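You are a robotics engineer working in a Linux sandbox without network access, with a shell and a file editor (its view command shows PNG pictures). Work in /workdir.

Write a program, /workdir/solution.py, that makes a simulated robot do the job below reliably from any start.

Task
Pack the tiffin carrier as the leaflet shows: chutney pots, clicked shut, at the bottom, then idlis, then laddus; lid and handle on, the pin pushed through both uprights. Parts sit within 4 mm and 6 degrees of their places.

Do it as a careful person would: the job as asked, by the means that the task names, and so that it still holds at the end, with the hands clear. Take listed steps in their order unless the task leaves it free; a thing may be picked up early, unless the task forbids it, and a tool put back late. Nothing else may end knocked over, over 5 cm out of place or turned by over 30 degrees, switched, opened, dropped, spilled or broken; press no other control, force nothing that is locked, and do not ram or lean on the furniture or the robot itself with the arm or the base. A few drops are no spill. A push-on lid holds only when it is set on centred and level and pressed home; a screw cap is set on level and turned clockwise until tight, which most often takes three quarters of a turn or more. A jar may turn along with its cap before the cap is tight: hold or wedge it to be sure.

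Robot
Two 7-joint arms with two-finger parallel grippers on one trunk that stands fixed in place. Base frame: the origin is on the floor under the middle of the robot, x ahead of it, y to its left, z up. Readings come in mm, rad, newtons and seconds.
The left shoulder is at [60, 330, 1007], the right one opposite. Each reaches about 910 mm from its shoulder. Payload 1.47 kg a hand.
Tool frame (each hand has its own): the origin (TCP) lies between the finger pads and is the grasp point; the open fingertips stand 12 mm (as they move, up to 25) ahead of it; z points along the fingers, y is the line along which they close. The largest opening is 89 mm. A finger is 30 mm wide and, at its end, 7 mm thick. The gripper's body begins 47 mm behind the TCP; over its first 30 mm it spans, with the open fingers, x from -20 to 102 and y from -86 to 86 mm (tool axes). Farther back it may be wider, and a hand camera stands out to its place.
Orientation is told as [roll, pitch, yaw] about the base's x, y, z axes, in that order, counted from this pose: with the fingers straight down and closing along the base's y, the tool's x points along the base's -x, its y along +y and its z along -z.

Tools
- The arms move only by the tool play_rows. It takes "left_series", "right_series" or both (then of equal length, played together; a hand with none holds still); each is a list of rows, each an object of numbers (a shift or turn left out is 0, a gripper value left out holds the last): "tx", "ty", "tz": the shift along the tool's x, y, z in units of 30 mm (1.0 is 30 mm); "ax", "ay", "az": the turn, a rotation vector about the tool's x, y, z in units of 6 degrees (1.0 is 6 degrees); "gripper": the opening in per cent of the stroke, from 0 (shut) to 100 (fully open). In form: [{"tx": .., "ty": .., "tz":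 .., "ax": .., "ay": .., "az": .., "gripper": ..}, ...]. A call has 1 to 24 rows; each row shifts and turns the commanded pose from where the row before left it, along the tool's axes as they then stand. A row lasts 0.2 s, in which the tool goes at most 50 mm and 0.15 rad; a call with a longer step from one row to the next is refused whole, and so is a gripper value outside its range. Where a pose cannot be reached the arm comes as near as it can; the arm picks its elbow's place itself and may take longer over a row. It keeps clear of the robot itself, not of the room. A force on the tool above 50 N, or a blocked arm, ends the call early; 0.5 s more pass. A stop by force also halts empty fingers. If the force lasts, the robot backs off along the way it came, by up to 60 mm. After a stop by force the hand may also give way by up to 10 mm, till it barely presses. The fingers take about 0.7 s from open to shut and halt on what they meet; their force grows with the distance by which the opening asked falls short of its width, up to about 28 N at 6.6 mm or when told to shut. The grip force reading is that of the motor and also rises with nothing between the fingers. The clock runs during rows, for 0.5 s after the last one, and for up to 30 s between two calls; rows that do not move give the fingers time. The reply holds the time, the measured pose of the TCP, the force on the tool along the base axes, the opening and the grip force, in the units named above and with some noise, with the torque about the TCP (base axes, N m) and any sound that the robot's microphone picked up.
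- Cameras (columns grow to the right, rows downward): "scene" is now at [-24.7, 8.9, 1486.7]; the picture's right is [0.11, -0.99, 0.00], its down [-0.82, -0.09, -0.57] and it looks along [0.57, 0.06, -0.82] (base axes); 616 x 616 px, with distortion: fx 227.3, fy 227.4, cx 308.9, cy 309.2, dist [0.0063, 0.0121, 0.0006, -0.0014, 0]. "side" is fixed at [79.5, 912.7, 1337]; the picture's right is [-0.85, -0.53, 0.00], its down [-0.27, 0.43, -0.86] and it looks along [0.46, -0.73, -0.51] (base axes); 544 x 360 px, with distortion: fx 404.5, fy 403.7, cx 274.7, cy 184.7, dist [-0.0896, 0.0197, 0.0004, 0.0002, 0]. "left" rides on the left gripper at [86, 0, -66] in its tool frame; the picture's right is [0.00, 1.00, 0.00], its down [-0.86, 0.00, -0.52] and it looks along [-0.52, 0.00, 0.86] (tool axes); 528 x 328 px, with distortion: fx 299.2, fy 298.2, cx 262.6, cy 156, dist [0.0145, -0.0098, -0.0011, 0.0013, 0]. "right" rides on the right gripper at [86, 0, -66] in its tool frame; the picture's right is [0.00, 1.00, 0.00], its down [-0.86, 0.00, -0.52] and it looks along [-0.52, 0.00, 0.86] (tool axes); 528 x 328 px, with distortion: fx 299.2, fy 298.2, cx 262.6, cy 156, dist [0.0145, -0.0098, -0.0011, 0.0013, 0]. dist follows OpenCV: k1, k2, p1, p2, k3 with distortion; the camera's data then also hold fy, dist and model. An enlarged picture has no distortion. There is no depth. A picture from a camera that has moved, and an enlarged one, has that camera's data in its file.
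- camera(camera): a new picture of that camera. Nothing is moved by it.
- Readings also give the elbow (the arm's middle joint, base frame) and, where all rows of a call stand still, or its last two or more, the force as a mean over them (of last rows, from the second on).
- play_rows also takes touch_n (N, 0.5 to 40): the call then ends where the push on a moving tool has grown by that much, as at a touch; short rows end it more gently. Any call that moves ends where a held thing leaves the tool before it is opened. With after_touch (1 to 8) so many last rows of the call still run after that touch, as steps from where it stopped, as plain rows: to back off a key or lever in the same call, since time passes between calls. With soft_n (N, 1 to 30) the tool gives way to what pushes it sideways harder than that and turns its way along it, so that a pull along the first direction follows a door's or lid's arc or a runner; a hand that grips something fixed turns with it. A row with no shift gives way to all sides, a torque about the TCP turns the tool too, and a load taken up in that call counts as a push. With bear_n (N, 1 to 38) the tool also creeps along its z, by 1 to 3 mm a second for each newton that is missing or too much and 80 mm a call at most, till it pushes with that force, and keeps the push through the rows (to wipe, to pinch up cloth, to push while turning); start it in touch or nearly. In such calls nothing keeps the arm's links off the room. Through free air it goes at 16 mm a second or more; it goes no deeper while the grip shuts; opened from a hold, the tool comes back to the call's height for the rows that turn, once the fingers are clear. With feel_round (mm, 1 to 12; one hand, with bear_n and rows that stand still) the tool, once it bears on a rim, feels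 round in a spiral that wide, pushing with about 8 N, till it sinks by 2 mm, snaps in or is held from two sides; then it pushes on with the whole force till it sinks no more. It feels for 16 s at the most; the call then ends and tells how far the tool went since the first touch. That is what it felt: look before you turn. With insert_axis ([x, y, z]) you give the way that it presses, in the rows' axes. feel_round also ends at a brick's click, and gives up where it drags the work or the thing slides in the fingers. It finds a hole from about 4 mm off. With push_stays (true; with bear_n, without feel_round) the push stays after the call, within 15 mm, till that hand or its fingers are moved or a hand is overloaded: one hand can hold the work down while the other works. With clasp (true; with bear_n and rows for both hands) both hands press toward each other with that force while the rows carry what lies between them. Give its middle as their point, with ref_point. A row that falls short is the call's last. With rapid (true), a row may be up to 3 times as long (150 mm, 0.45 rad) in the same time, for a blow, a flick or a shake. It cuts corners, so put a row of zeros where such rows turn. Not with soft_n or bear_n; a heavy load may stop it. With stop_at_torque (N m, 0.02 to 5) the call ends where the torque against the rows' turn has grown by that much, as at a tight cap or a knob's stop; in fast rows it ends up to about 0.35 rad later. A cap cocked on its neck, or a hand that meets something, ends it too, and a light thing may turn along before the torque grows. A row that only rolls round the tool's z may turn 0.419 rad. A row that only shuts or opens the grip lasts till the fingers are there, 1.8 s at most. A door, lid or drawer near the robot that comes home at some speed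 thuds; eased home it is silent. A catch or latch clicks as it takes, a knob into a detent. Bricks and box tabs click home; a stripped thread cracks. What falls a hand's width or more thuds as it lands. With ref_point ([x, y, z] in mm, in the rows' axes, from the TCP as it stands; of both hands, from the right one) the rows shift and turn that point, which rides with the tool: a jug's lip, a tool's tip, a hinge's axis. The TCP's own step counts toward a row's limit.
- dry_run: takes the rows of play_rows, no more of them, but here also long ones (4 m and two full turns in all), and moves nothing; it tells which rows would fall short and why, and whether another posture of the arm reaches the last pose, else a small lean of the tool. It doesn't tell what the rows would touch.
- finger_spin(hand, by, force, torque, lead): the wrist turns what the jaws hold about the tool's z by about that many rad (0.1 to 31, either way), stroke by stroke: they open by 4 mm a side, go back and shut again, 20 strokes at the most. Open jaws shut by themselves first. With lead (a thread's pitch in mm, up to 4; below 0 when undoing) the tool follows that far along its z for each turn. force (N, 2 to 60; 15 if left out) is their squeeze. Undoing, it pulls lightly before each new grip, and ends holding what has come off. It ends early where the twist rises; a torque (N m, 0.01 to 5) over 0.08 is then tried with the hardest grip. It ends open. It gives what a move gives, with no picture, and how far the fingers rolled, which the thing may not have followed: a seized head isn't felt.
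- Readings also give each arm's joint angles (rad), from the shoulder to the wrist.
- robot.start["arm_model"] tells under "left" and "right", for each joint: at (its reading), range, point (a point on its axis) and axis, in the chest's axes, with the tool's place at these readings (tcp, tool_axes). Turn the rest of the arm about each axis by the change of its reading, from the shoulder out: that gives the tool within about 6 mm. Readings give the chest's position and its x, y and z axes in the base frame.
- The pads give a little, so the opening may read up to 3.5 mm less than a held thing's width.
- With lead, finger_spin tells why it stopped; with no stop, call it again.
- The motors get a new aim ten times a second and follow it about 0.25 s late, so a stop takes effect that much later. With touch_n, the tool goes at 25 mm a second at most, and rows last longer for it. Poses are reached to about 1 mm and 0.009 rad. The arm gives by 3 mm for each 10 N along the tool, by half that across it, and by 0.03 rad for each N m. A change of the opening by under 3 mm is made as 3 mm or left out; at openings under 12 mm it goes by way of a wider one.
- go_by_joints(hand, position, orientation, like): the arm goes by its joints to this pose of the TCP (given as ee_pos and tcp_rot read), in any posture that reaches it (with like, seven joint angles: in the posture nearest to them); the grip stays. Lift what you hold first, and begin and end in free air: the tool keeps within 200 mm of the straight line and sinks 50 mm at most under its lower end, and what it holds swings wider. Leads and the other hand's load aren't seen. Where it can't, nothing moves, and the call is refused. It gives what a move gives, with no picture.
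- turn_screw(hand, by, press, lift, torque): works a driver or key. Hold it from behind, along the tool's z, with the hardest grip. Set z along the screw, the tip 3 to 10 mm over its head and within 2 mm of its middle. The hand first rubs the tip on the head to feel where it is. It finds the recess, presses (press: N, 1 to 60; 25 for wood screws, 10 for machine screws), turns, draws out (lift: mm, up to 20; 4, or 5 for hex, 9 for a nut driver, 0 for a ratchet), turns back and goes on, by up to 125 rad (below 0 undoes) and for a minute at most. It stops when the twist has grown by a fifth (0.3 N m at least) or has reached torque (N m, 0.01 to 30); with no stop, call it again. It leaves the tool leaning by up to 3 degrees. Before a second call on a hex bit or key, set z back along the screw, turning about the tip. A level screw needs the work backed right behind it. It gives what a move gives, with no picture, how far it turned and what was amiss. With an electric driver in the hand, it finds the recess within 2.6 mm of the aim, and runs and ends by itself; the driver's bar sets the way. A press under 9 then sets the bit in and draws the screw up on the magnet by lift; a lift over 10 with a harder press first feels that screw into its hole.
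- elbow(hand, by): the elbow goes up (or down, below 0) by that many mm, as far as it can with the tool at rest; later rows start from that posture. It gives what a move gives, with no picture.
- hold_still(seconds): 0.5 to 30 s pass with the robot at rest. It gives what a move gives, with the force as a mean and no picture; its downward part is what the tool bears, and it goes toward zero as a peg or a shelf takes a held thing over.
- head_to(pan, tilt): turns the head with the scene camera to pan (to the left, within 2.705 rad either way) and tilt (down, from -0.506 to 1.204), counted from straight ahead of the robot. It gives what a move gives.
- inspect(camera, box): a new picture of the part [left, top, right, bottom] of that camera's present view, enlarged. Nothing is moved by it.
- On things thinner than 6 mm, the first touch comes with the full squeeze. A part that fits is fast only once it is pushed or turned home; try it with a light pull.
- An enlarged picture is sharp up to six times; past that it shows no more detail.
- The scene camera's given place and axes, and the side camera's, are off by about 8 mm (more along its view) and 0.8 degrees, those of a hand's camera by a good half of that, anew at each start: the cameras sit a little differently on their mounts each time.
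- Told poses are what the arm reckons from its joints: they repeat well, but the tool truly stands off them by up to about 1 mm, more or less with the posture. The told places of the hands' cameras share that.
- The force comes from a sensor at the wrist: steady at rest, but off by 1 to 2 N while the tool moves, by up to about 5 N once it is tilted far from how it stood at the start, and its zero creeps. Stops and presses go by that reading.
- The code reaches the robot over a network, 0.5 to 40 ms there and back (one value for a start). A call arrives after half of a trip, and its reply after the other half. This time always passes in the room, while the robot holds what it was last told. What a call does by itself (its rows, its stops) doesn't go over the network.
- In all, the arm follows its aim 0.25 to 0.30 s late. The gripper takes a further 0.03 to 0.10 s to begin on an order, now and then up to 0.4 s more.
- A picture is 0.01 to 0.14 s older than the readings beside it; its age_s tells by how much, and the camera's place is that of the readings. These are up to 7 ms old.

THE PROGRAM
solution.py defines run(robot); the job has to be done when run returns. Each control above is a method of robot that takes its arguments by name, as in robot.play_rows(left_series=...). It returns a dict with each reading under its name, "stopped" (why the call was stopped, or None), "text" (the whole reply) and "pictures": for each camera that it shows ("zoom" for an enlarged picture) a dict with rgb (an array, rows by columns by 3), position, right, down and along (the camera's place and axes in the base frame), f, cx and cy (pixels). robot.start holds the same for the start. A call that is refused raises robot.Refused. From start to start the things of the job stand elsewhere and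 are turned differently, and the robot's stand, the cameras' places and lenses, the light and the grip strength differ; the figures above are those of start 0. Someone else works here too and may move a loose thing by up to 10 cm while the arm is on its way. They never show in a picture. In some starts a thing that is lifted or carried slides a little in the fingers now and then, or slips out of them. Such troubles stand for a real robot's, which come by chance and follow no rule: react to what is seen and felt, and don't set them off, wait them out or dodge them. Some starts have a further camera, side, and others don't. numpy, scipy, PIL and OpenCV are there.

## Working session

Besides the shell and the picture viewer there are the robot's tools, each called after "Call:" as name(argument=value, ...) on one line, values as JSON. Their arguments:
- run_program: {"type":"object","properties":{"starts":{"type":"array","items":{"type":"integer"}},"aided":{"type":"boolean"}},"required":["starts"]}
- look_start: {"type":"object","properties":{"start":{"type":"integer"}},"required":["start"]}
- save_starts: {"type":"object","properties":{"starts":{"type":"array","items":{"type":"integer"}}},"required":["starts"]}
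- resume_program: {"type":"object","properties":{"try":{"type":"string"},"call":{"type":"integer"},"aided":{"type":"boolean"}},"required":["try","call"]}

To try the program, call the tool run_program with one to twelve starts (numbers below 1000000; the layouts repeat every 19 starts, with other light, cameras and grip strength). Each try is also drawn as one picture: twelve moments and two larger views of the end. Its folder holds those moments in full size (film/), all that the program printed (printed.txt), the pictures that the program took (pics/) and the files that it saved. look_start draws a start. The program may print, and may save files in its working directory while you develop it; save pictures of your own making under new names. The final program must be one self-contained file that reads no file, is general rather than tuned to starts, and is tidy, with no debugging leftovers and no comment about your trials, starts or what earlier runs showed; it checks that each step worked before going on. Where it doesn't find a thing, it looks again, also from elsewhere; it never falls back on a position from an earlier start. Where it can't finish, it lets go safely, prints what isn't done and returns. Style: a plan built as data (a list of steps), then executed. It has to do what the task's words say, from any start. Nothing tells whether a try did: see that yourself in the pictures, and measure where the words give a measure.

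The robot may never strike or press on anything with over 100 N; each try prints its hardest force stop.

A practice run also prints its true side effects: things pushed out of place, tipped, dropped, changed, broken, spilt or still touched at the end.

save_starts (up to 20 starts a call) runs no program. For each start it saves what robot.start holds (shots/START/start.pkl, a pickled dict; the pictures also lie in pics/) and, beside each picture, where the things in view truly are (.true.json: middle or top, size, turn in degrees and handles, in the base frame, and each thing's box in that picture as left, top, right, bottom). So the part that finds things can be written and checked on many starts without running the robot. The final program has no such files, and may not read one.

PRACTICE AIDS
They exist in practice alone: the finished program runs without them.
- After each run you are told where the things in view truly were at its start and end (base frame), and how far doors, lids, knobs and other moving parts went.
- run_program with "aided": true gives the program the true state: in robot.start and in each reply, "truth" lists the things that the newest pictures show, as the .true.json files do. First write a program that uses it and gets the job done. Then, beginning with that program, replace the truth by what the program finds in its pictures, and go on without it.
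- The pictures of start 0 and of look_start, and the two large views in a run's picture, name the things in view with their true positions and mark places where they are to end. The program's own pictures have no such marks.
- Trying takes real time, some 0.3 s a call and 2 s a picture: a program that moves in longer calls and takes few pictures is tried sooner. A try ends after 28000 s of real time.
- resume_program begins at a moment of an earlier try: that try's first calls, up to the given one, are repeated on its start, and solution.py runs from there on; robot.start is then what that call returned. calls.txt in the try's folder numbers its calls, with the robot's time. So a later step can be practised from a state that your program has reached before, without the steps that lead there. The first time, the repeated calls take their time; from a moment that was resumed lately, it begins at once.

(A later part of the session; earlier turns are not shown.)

```bash
cd /workdir; ls; wc -l src/*.py; cat src/g_job.py
```

```text
dev
pics
runs
shots
solution.py
src
start0
   397 src/a_base.py
   269 src/b_shapes.py
   339 src/c_sight.py
   174 src/d_scan.py
   257 src/e_world.py
   204 src/f_plan.py
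   669 src/g_job.py
  2309 total
# ---------------------------------------------------------------- the job

ATTEMPTS = 8
CROSS = np.array([[0, 0, 0], [1, 0, 0], [-1, 0, 0], [0, 1, 0], [0, -1, 0]])
NUDGES = {"cap": 1.2 * CROSS, "tin": 1.6 * CROSS, "lid": 1.6 * CROSS, "handle": 1.4 * CROSS}    # tries round the aim
PIN_STANDOFF = 12.0                            # of its tip from the first upright, while it is lined up
PIN_PITCHES = (0.0, 0.0, -0.9, 0.9)            # tries with its tip a little higher and lower
CARRIER_TOP = block([-85, -60, 130], [180, 60, 190], 60)


@dataclass
class Load:
    """A thing in a hand."""
    arm: Arm
    thing: Thing
    inside: Pose                               # the thing in the tool frame

    @property
    def points(self):
        return self.inside(np.vstack(SOLIDS[self.thing.kind])[::5])


class Job:
    """The robot at its table. The public methods are the actions of the plan."""

    def __init__(self, robot):
        readings = dict(robot.start)
        self.arms = [Arm(robot, readings, side) for side in ("left", "right")]
        self.eyes, self.world, self.load = Eyes(robot), None, None
        self.tries = collections.Counter()     # how often each step has been begun
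        self.poses = collections.defaultdict(list)                  # the tool poses at which each step has been tried
        self.placed = {}                       # for each step, the thing that was let go at its place
        self.done = set()
        self.lost_at = None                    # where a thing last slipped from the fingers

    # ---- moving about

    def _load_of(self, arm):
        return self.load.points if self.load and self.load.arm is arm else None

    def _fly(self, arm, goal, opening=None):
        """Goes up, across over everything, and down to a pose."""
        world = self.world
        here, there = (arm.within_reach(max(pose, cruising(world, pose, self._load_of(arm)), key=lambda p: p.p[2]))
                       for pose in (arm.aim, goal))
        arm.drive(arm.reachable_route(here))
        arm.roam(off_wall(world, arm, here), off_wall(world, arm, there), opening=opening)
        arm.roam(there, goal)

    def _park(self, arm):
        home = np.array([380.0, np.sign(arm.shoulder[1]) * 340.0, 1200.0])
        if np.linalg.norm(arm.pose.p - home) < 30.0:
            return
        if self.world is None and abs(arm.aim.p[1]) > 450.0:
            arm.swing_up(home[2] + 60.0)       # the hand may hang over the wall beside the table, or behind it
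        goal = tool_pose(home, 120.0 if arm.twist(arm.pose) < 0 else 240.0)
        if self.world:
            self._fly(arm, goal)
        else:
            arm.roam(goal)

    def _travel(self, arm, goal, opening=None):
        """Goes to a pose, with the other arm out of the way."""
        for other in self.arms:
            if other is not arm:
                self._park(other)
        if apart(arm.aim.p, goal.p) < 12.0 and arm.aim.angle_to(goal) < 8.0:
            arm.go(goal, opening=opening)
        else:
            self._fly(arm, goal, opening)

    def _hover(self, arm, tool, higher=0.0, opening=None):
        """Goes to the height of passage over a tool pose."""
        self._travel(arm, arm.within_reach(cruising(self.world, tool, self._load_of(arm)).raised(higher)), opening)

    def clear_hands(self, _step=None):
        for arm in self.arms[::-1]:
            self._park(arm)

    # ---- looking

    def look_at_table(self, step):
        """Calibrates the cameras and finds the things."""
        self.world = None
        self.eyes.mounting.clear()
        self.clear_hands()
        tiles = [self.eyes.by_head(strip) for strip in TABLE_STRIPS]
        self.eyes.learn_tint("scene", tiles)
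        front, right = table_top(tiles, TABLE_HEIGHT)[:, :2].min(0)
        self.arms[1].ledge = np.array([right, TABLE_HEIGHT + WALL_HEIGHT])
        middle = np.array([np.clip(front + 170.0, 430.0, 530.0) + 25.0 * ((self.tries[step] - 1) % 3), 60.0, TABLE_HEIGHT])
        views, heights = [], []
        for arm in self.arms:
            seen, height = self.eyes.calibrate(arm, middle + [0, np.sign(arm.shoulder[1]) * 235.0, 0])
            views, heights = views + seen[::2], heights + [height]
            self._park(arm)
        middle[2] = np.mean(heights)
        self.eyes.mounting["scene"] = calibrate_head(tiles, views, middle)
        self.world = World(table_top(tiles, middle[2]))
        self.world.take_in(tiles)
        self._look_around(*SIGNS)
        if not self.world.packed("frame"):
            raise Trouble("the frame was not found")

    def _look_around(self, *kinds):
        """Looks for missing things with the hand cameras, all over the table."""
        world = self.world
        front, right = world.top[:, :2].min(0)
        for x, y in ((330, 120), (330, 450), (130, 450), (130, 120), (130, -100), (130, right + 220), (330, right + 220), (330, -100)):
            if any(world.missing[kind] for kind in kinds):
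                for arm, pose in vantages(world, [self.arms[int(y < 0)]], [front + x, y, world.z], 380.0, leans=(20, 0))[:1]:
                    self._travel(arm, pose, STROKE)
                    world.take_in([self.eyes.by_hand(arm)])

    def _survey(self):
        """Finds the carrier and all loose things anew, from the head."""
        self.clear_hands()
        world, tiles = self.world, [self.eyes.by_head(strip) for strip in TABLE_STRIPS]
        frame, world.things = world.frame, world.loose("leaflet") + world.packed()
        if not world.measure_carrier(tiles, 9.0):
            if world.packed("tin"):
                world.measure_carrier(tiles, 110.0, 45.0)
            else:
                world.things.remove(frame)     # the bare frame is told from the lid and the tins by the scan
        world.take_in(tiles)
        if not world.packed():
            world.things.append(frame)
        self._face_frame()

    def _face_frame(self):
        """The frame looks the same from both ends; its x is taken to point to the side of the pin's knob."""
        frame = self.world.frame
        if not self.world.packed("pot") and abs(wrap(frame.pose.yaw - CARRIER_YAW)) > 90.0:
            frame.pose = frame.pose * standing([0, 0, 0], 180.0)

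    def _picture(self, arm, clouds, margin):
        """A hand camera's picture of these solids, with the hand's load left out."""
        view = self.eyes.by_hand(arm, surround(clouds, margin))
        if self._load_of(arm) is not None:
            view.hide([(view.tool * self.load.inside)(cloud) for cloud in SOLIDS[self.load.thing.kind]], 1.5)
        return view

    def _look_at_carrier(self, arm, reach=7.0, turn=4.0):
        """Measures the carrier from where the hand is. Returns the picture."""
        world = self.world
        clouds = [world.tier.pose(circle(TIN_OUTER, TIN_HEIGHT if world.tier.kind == "tin" else 4.0, 1.0))]
        if arm.pose.p[2] > world.skyline:
            clouds.append(world.frame.pose(block([-64, -8, 170], [64, 8, 180])))
        view = self._picture(arm, clouds, reach)
        if not world.measure_carrier([view], reach, turn):
            raise Trouble("the carrier is not where it was")
        return view

    def _overlook(self, step):
        """Measures the carrier from above, from another side at each try of the step. Returns the picture."""
        choice = vantages(self.world, self.arms, self.world.frame.pose.p + 120.0 * UP, 260.0)
        arm, pose = choice[2 * (self.tries[step] - 1) % max(len(choice), 1)]
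        self._travel(arm, pose, STROKE)
        return self._look_at_carrier(arm)

    def _find(self, arm, thing, reach=8.0, turn=6.0):
        """Measures a thing from where the hand is. Returns whether it was there."""
        return self.world.find(self._picture(arm, thing.solids, reach + 6.0), thing, reach, turn)

    def _measure_load(self):
        """Checks that the load is still held, and looks how a hard one sits in the fingers. Returns whether it slid."""
        load = self.load
        kind, grip = load.thing.kind, GRIPS[load.thing.kind]
        if not self._holding():
            raise Trouble(f"the {kind} slipped from the fingers")
        if kind in FOOD:
            return False
        view = self.eyes.by_hand(load.arm, surround([load.arm.pose(load.points)], 6.0))
        pivot = standing(view.tool([0, 0, tip_ahead(grip.width) - grip.tips]), tool_angles(view.tool)[0])
        pose, sureness = in_fingers(view, kind, view.tool * load.inside, pivot)
        if sureness < 0.22:
            raise Trouble(f"the {kind} is not in the fingers as it should be")
        before, load.inside = load.inside, view.tool.inverse() * pose
        return load.inside.p[2] - before.p[2] > 2.0 or load.inside.angle_to(before) > 3.0

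    # ---- taking and giving

    def _close(self, arm, kind):
        """Shuts the fingers on a thing: fully on a hard one, and on food till they just hold it."""
        width = GRIPS[kind].width
        if kind not in FOOD:
            arm.grip(0.0, wait=1)
            if abs(arm.width - width) > (2.0 if kind == "frame" else 3.5):
                raise Trouble(f"the fingers did not close on the {kind}")
            return
        asked = width - 2.0
        for _ in range(8):
            arm.grip(asked, wait=3)
            squeeze = self._steady_squeeze(arm)
            if squeeze > (0.6 if arm.width - asked > 0.8 else 1.05):       # jaws that fall short by a millimetre press hard
                return
            asked -= np.clip(1.0 - squeeze / 1.6, 0.35, 1.0)
            arm.grip(asked + 9.0)              # the fingers make no step as small as that
        raise Trouble(f"the fingers did not find the {kind}")

    @staticmethod
    def _steady_squeeze(arm):
        """The grip force, once two readings agree."""
        readings = []
        while len(readings) < 2 or (abs(readings[-1] - readings[-2]) > 0.6 and len(readings) < 5):
            arm.rest()
            readings.append(arm.squeeze)
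        return np.mean(readings[-2:])

    def _holding(self):
        arm, kind = self.load.arm, self.load.thing.kind
        if kind in FOOD:
            return arm.squeeze > 0.6 or self._steady_squeeze(arm) > 0.3
        return arm.squeeze > 0.5 and arm.width > GRIPS[kind].width - 4.0

    def _grasp(self, move, look=True):
        arm, thing = move.arm, move.thing
        self._travel(arm, (thing.pose * move.grasp).raised(LIFT), move.opening)
        if look and not self._find(arm, thing):
            raise Trouble(f"the {thing.kind} is not where it was")
        goal = thing.pose * move.grasp
        if arm.feel(goal, via=[goal.raised(LIFT - 8.0)]) > 2.5:
            raise Trouble(f"the fingers met something on their way to the {thing.kind}")
        self._close(arm, thing.kind)
        inside = arm.pose.inverse() * thing.pose
        inside.p[1] = move.grasp.inverse().p[1]                  # the fingers have centred it
        self.load, thing.packed = Load(arm, thing, inside), thing.packed and thing.kind in SMALL

    def _pick(self, move):
        self._grasp(move)
        move.arm.go(move.arm.aim.raised(LIFT), speed=120.0)
        if not self._holding():
            raise Trouble(f"the {move.thing.kind} slipped from the fingers")

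    def _let_go(self, height):
        """Lets go of the load, which rests at that height, and lifts the hand off."""
        load, self.load = self.load, None
        pose, load.thing.packed = load.arm.pose * load.inside, load.thing in self.placed.values()
        self.world.note(load.thing, standing([*pose.p[:2], height], pose.yaw))
        load.arm.grip(load.arm.width + GRIPS[load.thing.kind].release, wait=1)
        load.arm.go(load.arm.within_reach(load.arm.aim.raised(LIFT)), speed=120.0)

    def _set_down(self, place):
        """Sets the load down at a place where it can stand."""
        arm, soft = self.load.arm, self.load.thing.kind in FOOD
        goal = place * self.load.inside.inverse()
        self._travel(arm, goal.raised(LIFT))
        arm.feel(goal, 2.5 if soft else 4.0, beyond=0.0 if soft else 3.0)
        self._let_go(place.p[2])

    def empty_hands(self):
        """Lifts the hands out of where they are, and puts back what they hold."""
        for arm in self.arms:
            arm.aim = arm.pose
            if self.world and self.world.packed() and arm.aim.p[2] < self.world.skyline + 20.0:
                if self._load_of(arm) is None and arm.squeeze > 0.5:
                    arm.grip(arm.width + 6.0, wait=1)
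                arm.follow(arm.route(arm.within_reach(arm.aim.raised(30.0)), speed=80.0))
        if self.load and self._holding():
            self._set_down(self.load.thing.pose)
        elif self.load:
            self.lost_at = self.load.arm.pose(self.load.inside.p)
        self.load = None

    def recover(self):
        """Gets ready for another try."""
        self.empty_hands()
        if self.world and self.world.packed():
            self._survey()

    # ---- standing the carrier

    def _carry(self, goal):
        """Carries the frame, with what is in it, to a place on the table."""
        world = self.world
        if apart(goal.p, world.frame.pose.p) > 1.0 or abs(wrap(goal.yaw - world.frame.pose.yaw, 180)) > 8.0:
            for looked in (False, True):
                plan = plan_carry(world, self.arms, goal)
                if plan is None:
                    raise Trouble("no hand can carry the frame")
                arm, hold, way = plan
                self._hover(arm, way[0] * hold, 0.0 if looked else 30.0, GRIPS["frame"].room)
                self._look_at_carrier(arm)
            start = world.frame.pose * hold
            if arm.feel(start, via=[start.raised(36.0)]) > 2.5:
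                raise Trouble("the fingers met something on their way to the upright")
            self._close(arm, "frame")
            try:
                arm.drive(arm.route(start.raised(6.0), speed=20.0) + [(pose * hold).raised(6.0) for pose in way[1:]])
            finally:
                arm.feel(arm.aim.raised(start.p[2] - arm.aim.p[2] - 1.0), beyond=6.0)
                arm.grip(GRIPS["frame"].room, wait=1)
                moved = arm.pose * hold.inverse()
                world.move_carrier(world.frame, standing([*moved.p[:2], world.z], moved.yaw))
            self._hover(arm, arm.aim, 30.0)
            self._look_at_carrier(arm, 9.0, 8.0)
        self._face_frame()

    def stand_carrier(self, _step):
        """Stands the carrier where both hands can work on it."""
        self._carry(carrier_spot(self.world, self.arms))

    # ---- packing

    def _candidates(self, step):
        """The things that could serve for a step, the nearest first. One that was lost may lean on the carrier."""
        world = self.world
        if step in self.placed:
            return [self.placed[step]]
< truncated lines 326-372 >
...m, seat, via = move.arm, self._aim(step, move), []
        if step.kind in SMALL:
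            inward, clear = self.world.inward(step.kind, self.world.seat(step)), SOLIDS[step.kind][0][:, 2].max() + 3.0
            arm.settle(seat.raised(LIFT - 5.0).shifted(inward))
            via = [seat.raised(clear + 4.0).shifted(inward), seat.raised(clear)]
        if step.kind in FOOD:                  # it may hang a little lower in the light grip
            return arm.feel(seat.raised(0.5), 2.5, via=via) < 6.5
        for nudge in NUDGES.get(step.kind, CROSS[:1]):
            goal = seat.shifted(turned(tool_angles(seat)[0]) @ nudge)
            if not via:
                arm.settle(goal.raised(arm.aim.p[2] - goal.p[2]))
            short, via = arm.feel(goal, beyond=6.0, via=via), []
            down = short < (3.0 if step.kind in SMALL else 2.1)
            if down or (step.kind in SMALL and short > 9.0):
                return down
            arm.go(arm.aim.raised(6.0), speed=60.0)
        return False

    def _release(self, step):
        """Lets go of the load at the step's place."""
        self.placed[step] = self.load.thing
        self._let_go(self.world.seat(step).p[2])

    def _click_on(self, step):
        """Presses the held cap home on its pot. If it does not click in the grip, the shut fingers press on its top."""
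        arm, cap = self.load.arm, self.load.thing
        arm.press(20.0)
        self._release(step)
        if arm.snapped:
            return
        yaw, lean, _ = tool_angles(arm.aim)
        tool = tool_pose(cap.pose([0, 0, CAP_HEIGHT]), yaw, lean) * Pose([np.clip(2.0 * lean, -10, 10), 0, -tip_ahead(0.0)])
        self._travel(arm, tool.raised(LIFT), 0.0)
        if -5.0 < arm.feel(tool, beyond=6.0) < 3.5:
            arm.press(28.0)
        arm.go(arm.aim.raised(LIFT), speed=120.0)

    def _forget(self, step):
        """Notes that a step's thing is not in the carrier after all."""
        thing = self.placed.pop(step)
        self.world.things = [other for other in self.world.things if other is not thing]

    def _bring(self, step):
        """Takes a thing to the step's place; a cap is clicked shut there."""
        world, move = self.world, self._choose(step, self.arms)
        arm = move.arm
        if step.kind not in SMALL:
            self._hover(arm, world.seat(step) * move.spin * move.grasp, 25.0, 60.0)
            self._look_at_carrier(arm)
        self._pick(move)
        arm.snapped = False
        for _ in range(2):
            self._hover(arm, self._aim(step, move))
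            self._sight(step, move)
            if step.kind in SMALL:
                self._travel(arm, self._aim(step, move).raised(LIFT))
                self._sight(step, move)
            if self._lower(step, move):
                break
        else:
            raise Trouble(f"the {step.kind} does not go down into its place")
        if step.kind == "cap" and not (pot := world.pot_at(world.seat(step))).shut:
            try:
                self._click_on(step)
            finally:
                pot.shut = arm.snapped
        else:
            self._release(step)

    def _near_seat(self, step):
        """Whether a step's thing is near enough to its place; later tries may use up more of the 4 mm."""
        pose, seat = self.placed[step].pose, self.world.seat(step)
        askew = 0.0 if step.kind in ROUND else abs(wrap(pose.yaw - seat.yaw, 180))
        return apart(pose.p, seat.p) < min(2.75 + 0.25 * self.tries[step], 3.9) and askew < 5.0

    def _in_place(self, step):
        """Looks whether the step's thing sits in its place. Its neighbours' steps are undone where they do not."""
        world, thing, view = self.world, self.placed[step], self._overlook(step)
        for other, neighbour in self.placed.items():
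            if other is not step and neighbour in world.contents and world.find(view, neighbour, needed=0.45):
                if not self._near_seat(other):
                    self.done.discard(other)
        if thing is world.tier:
            if step.kind == "tin":
                world.measure_lugs(view)
        elif not (world.find(view, thing) or step.kind in SMALL and world.find(view, thing, reach=None)):
            if step.kind in SMALL or not thing.packed:
                self._forget(step)
            return False
        thing.checked = self._near_seat(step) and (step.kind != "cap" or world.pot_at(world.seat(step)).shut)
        return thing.checked

    def pack(self, step):
        """Sees to it that a thing sits in its place in the carrier."""
        world = self.world
        if step.kind in SMALL and step not in self.placed and self.tries[step] > 1 and world.missing[step.kind]:
            self.placed[step] = Thing(step.kind, world.seat(step), packed=True)        # it may have fallen into the tin
            world.things.append(self.placed[step])
        if step in self.placed and self._in_place(step):
            return
        if step.kind in SMALL or step not in self.placed or self.tries[step] > 2:      # a large part first gets another look
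            self._bring(step)
            if self._in_place(step):
                return
        raise Trouble(f"the {step.kind} is not seen to sit in its place")

    # ---- the pin

    def _watch(self, from_above):
        """A picture of the carrier's top, from the left hand or else from the head; the carrier is measured in it."""
        world, (watcher, holder) = self.world, self.arms
        hand = [holder.pose(block(*corners, 8.0)) for corners in hand_boxes(round(holder.width))]
        frame, top = world.frame.pose, world.frame.pose(CARRIER_TOP)
        if from_above:
            target = frame([40, 0, HOLE_HEIGHT])
            choice = [pose for _, pose in vantages(world, [watcher], target, 300.0, range(60, 241, 20), (30, 15))
                      if clearance(pose, hand_boxes(STROKE), np.vstack(hand)) > 15.0]
            if not choice:
                raise Trouble("the left hand finds no place to watch the pin from")
            self._fly(watcher, min(choice, key=lambda pose: apart(pose(LENS.p), target) // 40.0), STROKE)
            view = self.eyes.by_hand(watcher, top)
        self._park(watcher)
        view = (view if from_above else self.eyes.by_head(top)).without(hand)
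        if not world.measure_carrier([view], 8.0):
            raise Trouble("the carrier is not where it was")
        return view

    def _measure_pin(self):
        """Checks from the side that the pin has not tipped in the fingers, and measures from above how it lies in them."""
        load, view = self.load, self._watch(from_above=False)
        if not self._holding():
            raise Trouble("the pin slipped from the fingers")
        tool, pin = load.arm.pose, load.arm.pose * load.inside
        pins = [Pose(tool.p, pin.R @ turned(pitch=pitch) @ pin.R.T) * pin.shifted(-tool.p) for pitch in np.arange(-12, 12.1, 0.75)]
        level, tipped = (fit([view], shaft_outline, pose, (0, 0, 3, 0, 1, 0))
                         for pose in (pin, search(view, shaft_outline, pins, square(6.0, 1.5, [UP]))))
        if tipped[0].angle_to(pin) > 3.0 and tipped[1] > level[1] + 0.15:
            load.inside = tool.inverse() * tipped[0]
            raise Trouble("the pin has tipped in the fingers")
        view = self._watch(from_above=True)
        pin = search(view, shaft_outline, spun(pin, 3.0, 0.5), square(3.0, 0.75, [pin.R[:, 1]]), 0.75)
        pin, support, _ = fit([view], pin_outline, pin, (0.3, 2, 0, 0, 0, 2), 1.5)
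        if support < 0.25:
            raise Trouble("the pin is not seen clearly")
        load.inside = tool.inverse() * pin

    def _examine(self, pin):
        """Measures a pin that may have left its rest, from beside it and from above."""
        def steepness(choice):
            _, y, z = (pin.pose.inverse() * choice[1])(LENS.p)
            return np.degrees(np.arctan2(z, abs(y)))

        views = []
        for slope in (45.0, 90.0):
            choice = vantages(self.world, self.arms, pin.pose([60, 0, 0]), 420.0, leans=(-15, 0, 15))
            arm, pose = min(choice, key=lambda entry: abs(steepness(entry) - slope) // 8.0)
            self._travel(arm, pose, STROKE)
            views.append(self._picture(arm, pin.solids, 20.0))
        pin.pose = lying_pin(*views, pin.pose)

    @staticmethod
    def _thread(arm, start, goal, depths, free):
        """Slides the pin gently by these depths, giving way where a hole presses on it. Returns whether it arrived."""
        length, along = np.linalg.norm(goal.p - start.p), unit(goal.p - start.p)
        way, stops = [start.toward(goal, depth / length) for depth in [*depths[depths < length], length]], [-np.inf] * 2
        for _ in range(8):
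            if not arm.follow([pose for pose in way if (pose.p - arm.pose.p) @ along > 0.5], touch_n=2.5):
                return True
            force = arm.rest() - free
            aside = force - (force @ along) * along
            stops.append(arm.pose.p @ along)
            if -force @ along > 2.0 + 0.5 * np.linalg.norm(aside) or stops[-1] < stops[-3] + 2.0:
                break
            way = [pose.shifted(0.5 * aside) for pose in way]
            arm.go(arm.aim.shifted(0.5 * aside), speed=30.0)
        return False

    def _push_through(self, arm, start, goal):
        """Pushes the pin to its goal, or draws it back if it meets something. Returns whether it is in the uprights."""
        free, depths = arm.rest(), np.arange(0, 2 * PIN_TIP, 1.5)
        near_hole = np.abs(depths[:, None] - PIN_STANDOFF - [0.0, 2 * UPRIGHT]).min(1) < 7.0
        with contextlib.suppress(*FAULTS):
            if self._thread(arm, start, goal, depths[near_hole | (depths % 4.5 == 0)], free):
                self._watch(from_above=False)
                return True
        back = unit(start.p - goal.p)
        return not self._thread(arm, arm.aim, arm.aim.shifted(back * (0.1 + (start.p - arm.aim.p) @ back)), depths[::3], free)

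    def _insert(self, step):
        """Takes the pin with the right hand and pushes it through, under the eye of the left."""
        def tool(offset):
            return self.world.seat(step) * offset * self.load.inside.inverse()

        arm, drawn = self.arms[1], Pose([step.spot.p[0] - PIN_TIP - UPRIGHT - PIN_STANDOFF, 0, 0])
        if self.tries[step] > 1:
            self._examine(self._candidates(step)[0])
        self._pick(self._choose(step, [arm]))
        self._hover(arm, tool(drawn), 25.0)
        self._watch(from_above=False)
        self._travel(arm, tool(drawn))
        for pitch in PIN_PITCHES:
            self._measure_pin()
            start = tool(drawn * Pose([0, 0, 0], turned(pitch=pitch)))
            lined_up = np.linalg.norm(start.p - arm.pose.p) < 5.0 and start.angle_to(arm.pose) < 3.0
            arm.settle(start)
            if lined_up and self._push_through(arm, start, tool(Pose([0, 0, 0]))):
                return self._release(step)
        raise Trouble("the pin does not go through the uprights")

    def _slide_pin(self, step):
        """Takes the pin that is in the uprights by its knob again, and slides it to its place."""
        arm, seat = self.arms[1], self.world.seat(step)
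        move = self._choose(step, [arm])
        way = seat.R[:, 0] * ((seat.p - move.thing.pose.p) @ seat.R[:, 0])
        self._grasp(move, look=False)
        try:
            arm.feel(arm.aim.shifted(way), 3.0)
        finally:
            self._release(step)

    def _pin_in_place(self, step):
        """Looks how deep the pin sits in the uprights. If it is not seen there, it is taken to have fallen out."""
        self._park(self.arms[1])
        view = self._watch(from_above=True).without(solids_of(self.world.packed("handle"))[1:2])
        seat, pin = self.world.seat(step), self.placed[step]
        pose = seat * Pose(seat.inverse()(pin.pose.p) * [1, 0, 0])
        pose = search(view, pin_outline, [pose], square(20.0, 1.5, [seat.R[:, 0]]))
        pin.pose, support, _ = fit([view], pin_outline, pose, (5, 1, 0, 0, 0, 0.5))
        if support < 0.3:
            self._forget(step)
            raise Trouble("the pin is not seen in the uprights")
        return self._near_seat(step)

    def lock(self, step):
        """Sees to it that the pin is through both uprights."""
        if step not in self.placed:
            self._insert(step)
        if self._pin_in_place(step):
            return
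        self._slide_pin(step)
        if not self._pin_in_place(step):
            raise Trouble("the pin is not seen to sit in its place")


# ---------------------------------------------------------------- the plan

@dataclass(frozen=True, eq=False)
class Step:
    name: str
    action: object
    kind: str = None
    spot: Pose = None                          # the thing's place in the frame


def tin(level):
    return Step(f"put tin {level + 1} in the frame", Job.pack, "tin", Pose([0, 0, FRAME_FLOOR + level * TIN_PITCH]))


def three(verb, kind, level, radius, over_floor=0.0):
    height = FRAME_FLOOR + level * TIN_PITCH + TIN_FLOOR + over_floor
    return [Step(f"{verb} {kind} {number}", Job.pack, kind, standing(radius * heading(azimuth) + height * UP, azimuth))
            for number, azimuth in enumerate((90, 210, 330), 1)]


PLAN = [
    Step("look at the table", Job.look_at_table),
    Step("stand the frame within reach", Job.stand_carrier),
    tin(0),
    *three("pack", "pot", 0, 29.6),
    *three("click on", "cap", 0, 29.6, POT_HEIGHT - 5.0),
    Step("stand the carrier within reach of the tray", Job.stand_carrier),
    tin(1),
    *three("pack", "idli", 1, 29.3),
    tin(2),
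    *three("pack", "laddu", 2, 24.0),
    Step("put the lid on", Job.pack, "lid", Pose([0, 0, 135.0])),
    Step("put the handle on", Job.pack, "handle", Pose([0, 0, 154.0])),
    Step("push the pin through", Job.lock, "pin", standing([82.2, 0, HOLE_HEIGHT], 180.0)),
    Step("clear the hands", Job.clear_hands),
]


def attempt(job, step, after_trouble):
    """Tries a step once. Returns whether it is done."""
    job.tries[step] += 1
    try:
        if after_trouble:
            job.recover()
        step.action(job, step)
    except FAULTS as fault:
        print(f"{step.name}: {fault}")
        return False
    job.done.add(step)
    return True


def carry_out(job, plan):
    """Works on the first step that is not done, till none is left or one has failed too often. Returns those left."""
    well = True
    while (left := [step for step in plan if step not in job.done]) and job.tries[left[0]] < ATTEMPTS:
        well = attempt(job, left[0], after_trouble=not well)
    return left


def run(robot):
    job = Job(robot)
    left = carry_out(job, PLAN)
    if not left:
        print("The carrier is packed.")
        return
    for action in (job.empty_hands, job.clear_hands):
        with contextlib.suppress(*FAULTS):
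            action()
    print("Not done:", "; ".join(step.name for step in left))
```

```bash
cd /workdir; cat src/e_world.py
```

```text
# ---------------------------------------------------------------- the cameras and what they have seen

TABLE_HEIGHT = 740.0                           # a first guess; the calibration measures it
HEAD_TURN = {"pan": 0.1, "tilt": 0.95}
TABLE_STRIPS = [block([230, y0, TABLE_HEIGHT], [930, y1, TABLE_HEIGHT], 400) for y0, y1 in ((-660, -160), (-220, 300), (240, 760))]
CALIBRATION_LOOKS = ((380, 60, 0), (370, 60, 20), (370, 180, 20), (390, 180, 0), (370, 300, 20), (380, 300, 0))
MARGINS = {"frame": 2.0, "tin": 0.1, "leaflet": 8.0, "wall": 8.0}            # that the hand keeps from these things
INWARD = {"pot": 2.0, "cap": 3.0, "idli": 3.0}                   # off the tin's wall, while passing its rim


class Eyes:
    """Takes enlarged pictures, and knows how each camera sits and how it shows the table."""

    def __init__(self, robot):
        self.robot, self.lenses = robot, dict(robot.start["pictures"])
        self.mounting, self.tint, self.head = {}, {}, None

    def take(self, camera, box=None, **corrections):
        rows, columns = self.lenses[camera]["rgb"].shape[:2]
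        box = [0, 0, columns, rows] if box is None else [int(round(side)) for side in box]
        picture = self.robot.inspect(camera=camera, box=box)["pictures"]["zoom"]
        return View({**picture, **corrections}, self.mounting.get(camera), self.tint.get(camera))

    def box_round(self, camera, where, points):
        """The part of a camera's view that just holds the points, with the camera at that pose."""
        lens = self.lenses[camera]
        size = np.array(lens["rgb"].shape[1::-1], float)
        local = (where * self.mounting.get(camera, Pose([0, 0, 0]))).inverse()(points)
        spots = np.array([lens["cx"], lens["cy"]]) + lens["f"] * local[:, :2] / np.maximum(local[:, 2:], 1.0)
        low, high = np.clip(spots.min(0), 0, size), np.clip(spots.max(0), 0, size)
        half = size * np.clip(((high - low) / size).max(), 1 / 6, 1.0) / 2
        middle = np.clip((low + high) / 2, half, size - half)
        return [*(middle - half), *(middle + half)]

    def by_head(self, points):
        """The head camera's picture of the points."""
        if self.head is None:
            self.robot.head_to(**HEAD_TURN)
            self.robot.hold_still(seconds=1.0)
            self.head = self.take("scene").told
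        return self.take("scene", self.box_round("scene", self.head, points))

    def by_hand(self, arm, points=None, box=None):
        """A hand camera's picture of the points, or of a box of its view, with the fingers left out."""
        arm.rest()                             # a picture is a little older than the readings beside it
        part = box if points is None else self.box_round(arm.side, arm.pose * LENS, points)
        view = self.take(arm.side, part, position=arm.pose(LENS.p))
        view.tool, view.opening = view.told * LENS.inverse(), arm.width
        if box is None:
            view.hide([view.tool(block(*corners, 100)) for corners in finger_boxes(arm.width)], 0.5)
        return view

    def learn_tint(self, camera, views):
        self.tint[camera] = table_colour([view.rgb for view in views])
        for view in views:
            view.table = self.tint[camera]

    def calibrate(self, arm, target):
        """Calibrates an arm's camera over a spot of the table. Returns the views and the table's height."""
        views, fingers = [], None
        for distance, yaw, lean in CALIBRATION_LOOKS[::1 if arm.twist(arm.pose) < 0 else -1]:
            arm.roam(viewpoint(target, distance, yaw, lean), opening=60.0)
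            views.append(self.by_hand(arm, box=[44, 0, 484, 273]))
            fingers = fingers or self.by_hand(arm, box=[114, 140, 414, 328])
        self.learn_tint(arm.side, views)
        self.mounting[arm.side], height = calibrate_hand(views, fingers, target)
        return views, height


def surround(clouds, margin):
    """The points of these clouds, spread out by a margin."""
    return np.vstack([cloud + margin * heading(angle) for cloud in clouds for angle in range(0, 360, 60)])


def solids_of(things):
    return [solid for thing in things for solid in thing.solids]


class World:
    """The table and the things on it."""

    def __init__(self, top):
        self.top, self.things = top, []
        self.wall = Thing("wall", standing([600, top[:, 1].min() + 5.0, self.z]))

    @property
    def z(self):
        return self.top[0, 2]

    def loose(self, kind):
        return [thing for thing in self.things if thing.kind == kind and not thing.packed]

    def packed(self, *kinds):
        return [thing for thing in self.things if thing.packed and (not kinds or thing.kind in kinds)]

    @property
    def frame(self):
        return self.packed("frame")[0]

    @property
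    def tier(self):
        """The uppermost of the frame, the tins in it and the lid."""
        return max(self.packed("frame", "tin", "lid"), key=lambda thing: thing.pose.p[2])

    @property
    def contents(self):
        """What is to be seen in the uppermost tin."""
        covered = [self.pot_at(cap.pose) for cap in self.packed("cap")]
        return [thing for thing in self.packed(*SMALL) if thing.pose.p[2] > self.tier.pose.p[2] and thing not in covered]

    @property
    def missing(self):
        """How many of each kind are not accounted for."""
        return {kind: sign.count - sum(thing.kind == kind for thing in self.things) for kind, sign in SIGNS.items()}

    @property
    def skyline(self):
        return self.z + (FRAME_HEIGHT + 34.0 if self.packed("handle") else FRAME_HEIGHT)

    def floor_at(self, place):
        return self.z + TRAY_FLOOR * any(tray.gap_to(place) < 0 for tray in self.loose("tray"))

    def from_wall(self, place):
        return place[1] - self.wall.pose.p[1]

    def obstacles(self, place, but=None):
        """The things round a place, the nearest first: the points of each, and the margin to keep from them."""
        found = []
        for thing in [*self.things, self.wall]:
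            cloud = np.vstack(thing.solids)
            cloud = cloud[np.linalg.norm((cloud - place)[:, :2], axis=1) < 100.0 + 1.2 * (cloud[:, 2] - place[2])]
            if len(cloud) and thing is not but:
                found.append((cloud, MARGINS.get(thing.kind, 0.0)))
        return sorted(found, key=lambda entry: np.linalg.norm(entry[0] - place - 40.0 * UP, axis=1).min())

    def room_chart(self, but):
        """A chart of how far each spot of the table lies from its edge and from all things but these."""
        chart = Chart(self.top.min(0) - 10, self.top.max(0) + 10, 2.0)
        free = cv2.fillConvexPoly(np.zeros(chart.shape, np.uint8), np.int32((self.top[:, :2] - chart.low) / 2.0), 1)
        for thing in self.things:
            if thing not in but:
                cv2.fillConvexPoly(free, np.int32(np.round((thing.footprint - chart.low) / 2.0)), 0)
        room = 2.0 * cv2.distanceTransform(free, cv2.DIST_L2, 5)
        return lambda places: sample(room, (np.asarray(places)[..., :2] - chart.low) / 2.0)

    # ---- places in the carrier

    def seat(self, step):
        """Where a step's thing belongs. A tin has some play in the frame, and what lies in it shares that."""
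        share = 0.5 if step.kind in FOOD else 1.0 if step.kind in SMALL else 0.0
        play = (self.tier.pose.p - self.frame.pose.p) * [1, 1, 0]
        return self.frame.pose.shifted(share * play) * step.spot

    def inward(self, kind, place):
        return INWARD.get(kind, 0.0) * heading(bearing(self.tier.pose.p - place.p))

    def pot_at(self, place):
        return min(self.packed("pot"), key=lambda pot: apart(pot.pose.p, place.p))

    def room_for_cap(self, pot):
        """The spot near a pot's middle at which a cap best clears its neighbours and the tin's wall."""
        def away(thing):
            return np.linalg.norm((spots - thing.pose.p)[:, :2], axis=1)

        spots = pot.pose.p + square(3.0, 0.15)
        gaps = [away(other) - 2 * CAP_RADIUS for other in self.packed("pot") if other is not pot]
        gaps = np.array([TIN_INNER - CAP_RADIUS - away(self.tier), *gaps])
        return spots[np.argmin(0.3 * away(pot) ** 2 + np.sum(np.minimum(gaps - 1.0, 0) ** 2, 0)), :2]

    # ---- measuring

    def note(self, thing, pose):
        """Notes where a thing is; a shut pot goes with its cap."""
        if thing.kind == "cap" and thing.packed and (pot := self.pot_at(pose)).shut:
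            pot.pose = standing([*pose.p[:2], pot.pose.p[2]])
        thing.pose = pose

    def find(self, view, thing, reach=8.0, turn=6.0, needed=0.3):
        """Measures a thing near where it was, or, with no reach, anywhere in its tin. Returns whether it was seen."""
        pose = thing.pose if reach else Pose([*self.tier.pose.p[:2], thing.pose.p[2]], thing.pose.R)
        if thing.packed and thing.kind in SMALL:
            limit = apart(pose.p, view.camera.p) + 10.0 if reach else np.inf
            view = view.without(solids_of(other for other in self.contents if other is not thing
                                          and other.pose.p[2] > pose.p[2] - 2 and apart(other.pose.p, view.camera.p) < limit), 0.5)
            view.confine(self.tier.pose(circle(TIN_INNER - 1.0, TIN_HEIGHT)))
            view.by_hue = thing.kind != "cap"
        pose, sureness = locate([view], thing.kind, pose, reach or 36.0, turn)
        seen = sureness > max(needed, 0.6 * SIGNS[thing.kind].sure)
        if seen:
            self.note(thing, pose)
        return seen

    def move_carrier(self, thing, pose):
        """Notes that a packed thing is now at that pose, and all others with it."""
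        change = standing(pose.p, pose.yaw) * standing(thing.pose.p, thing.pose.yaw).inverse()
        for other in self.packed():
            other.pose = change * other.pose

    def measure_carrier(self, views, reach=6.0, turn=4.0):
        """Measures the carrier's place by its uppermost tier, then its turn. Returns whether it was there."""
        outline = {"frame": disc_outline, "tin": rim_outline, "lid": lid_outline}[self.tier.kind]
        bared = [view.without(solids_of(self.packed("handle", "pin")), 0.5) for view in views]
        pose, support, share = centre(bared, outline, self.tier.pose, reach)
        if support < (0.3 if reach < 20.0 else 0.4) or share * len(views) < 0.15:
            return False
        self.move_carrier(self.tier, pose)
        by_plate = any(handle.checked for handle in self.packed("handle"))
        measure, views = (self.measure_plate, views) if by_plate else (self.measure_uprights, bared)
        return measure(views, turn, 0.32) or measure(views, 90.0, 0.45)

    def measure_uprights(self, views, turn, needed):
        """Measures the frame by its uprights, as far as they are in view. Returns False if they are seen not to be there."""
        tier, frame = self.tier, self.frame
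        above = FRAME_FLOOR if tier is frame else tier.pose.p[2] - self.z + (TIN_HEIGHT if tier.kind == "tin" else 6.0)
        outline, pose = functools.partial(upright_outline, above=above, crest=4.5), frame.pose
        tops = [pose(block([x, -7, 174], [x, 7, FRAME_HEIGHT])) for x in (-UPRIGHT, UPRIGHT)]
        shows_turn = tier is frame or all(best_view(views, top).shows(top).mean() > 0.4 for top in tops)
        play = np.array([1.0, 0.35]) * (0.01 if tier is frame else 1.0)          # of the frame round its tier
        if shows_turn:
            turns = spun(Pose([*tier.pose.p[:2], self.z], pose.R), turn, 0.8)
            pose = search(best_view(views, np.vstack(tops)), outline, turns, square(2.0, 1.0, (play * pose.R[:, :2]).T), 1.0)
        pose, support, share = fit(views, outline, pose, (*play, 0, 0, 0, 3.0 if shows_turn else 0.01), reach=1.3)
        if share * len(views) < 0.25:
            return turn < 90.0
        if support > needed:
            self.move_carrier(frame, Pose(frame.pose.p, pose.R))
            frame.pose = pose
        return support > needed or not shows_turn

    def measure_plate(self, views, turn, needed):
        """Measures the carrier by its handle's plate, whose slots hold the uprights. Returns whether that was seen."""
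        handle, frame = self.packed("handle")[0], self.frame
        views = [view.without(handle.solids[1:] + solids_of(self.packed("pin")), 0.5) for view in views]
        pose = search(best_view(views, handle.solids[0]), plate_outline, spun(handle.pose, turn, 1.0), square(2.0, 1.0), 1.0)
        pose, support, _ = fit(views, plate_outline, pose, (2, 2, 0, 0, 0, 3), reach=1.2)
        if support > needed:
            self.move_carrier(handle, pose)
            frame.pose = standing([*pose.p[:2], self.z], frame.pose.yaw + wrap(pose.yaw - frame.pose.yaw, 180))
        return support > needed

    def measure_lugs(self, view):
        """Measures how the uppermost tin is turned."""
        tin, view = self.tier, view.without(self.frame.solids[1:], 0.5)
        near, far = (fit([view], lug_outline, pose, (0, 0, 0, 0, 0, 2), 1.5)
                     for pose in (tin.pose, search(view, lug_outline, spun(tin.pose, 45.0, 1.0))))
        tin.pose = (far if far[1] > max(near[1] + 0.1, 0.4) else near)[0]

    def take_in(self, views):
        """Adds the missing things that the views show."""
        for view in views:
            view.hide(solids_of(self.packed() + self.loose("leaflet")), 2.0)
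        for thing in scan(views, self.top, self.missing, self.things):
            thing.packed = thing.kind == "frame"
            self.things.append(thing)
        for tray, kind in itertools.product(self.loose("tray"), SMALL):
            for thing in self.loose(kind):
                thing.pose = Pose([*thing.pose.p[:2], self.floor_at(thing.pose.p)], tray.pose.R)
```

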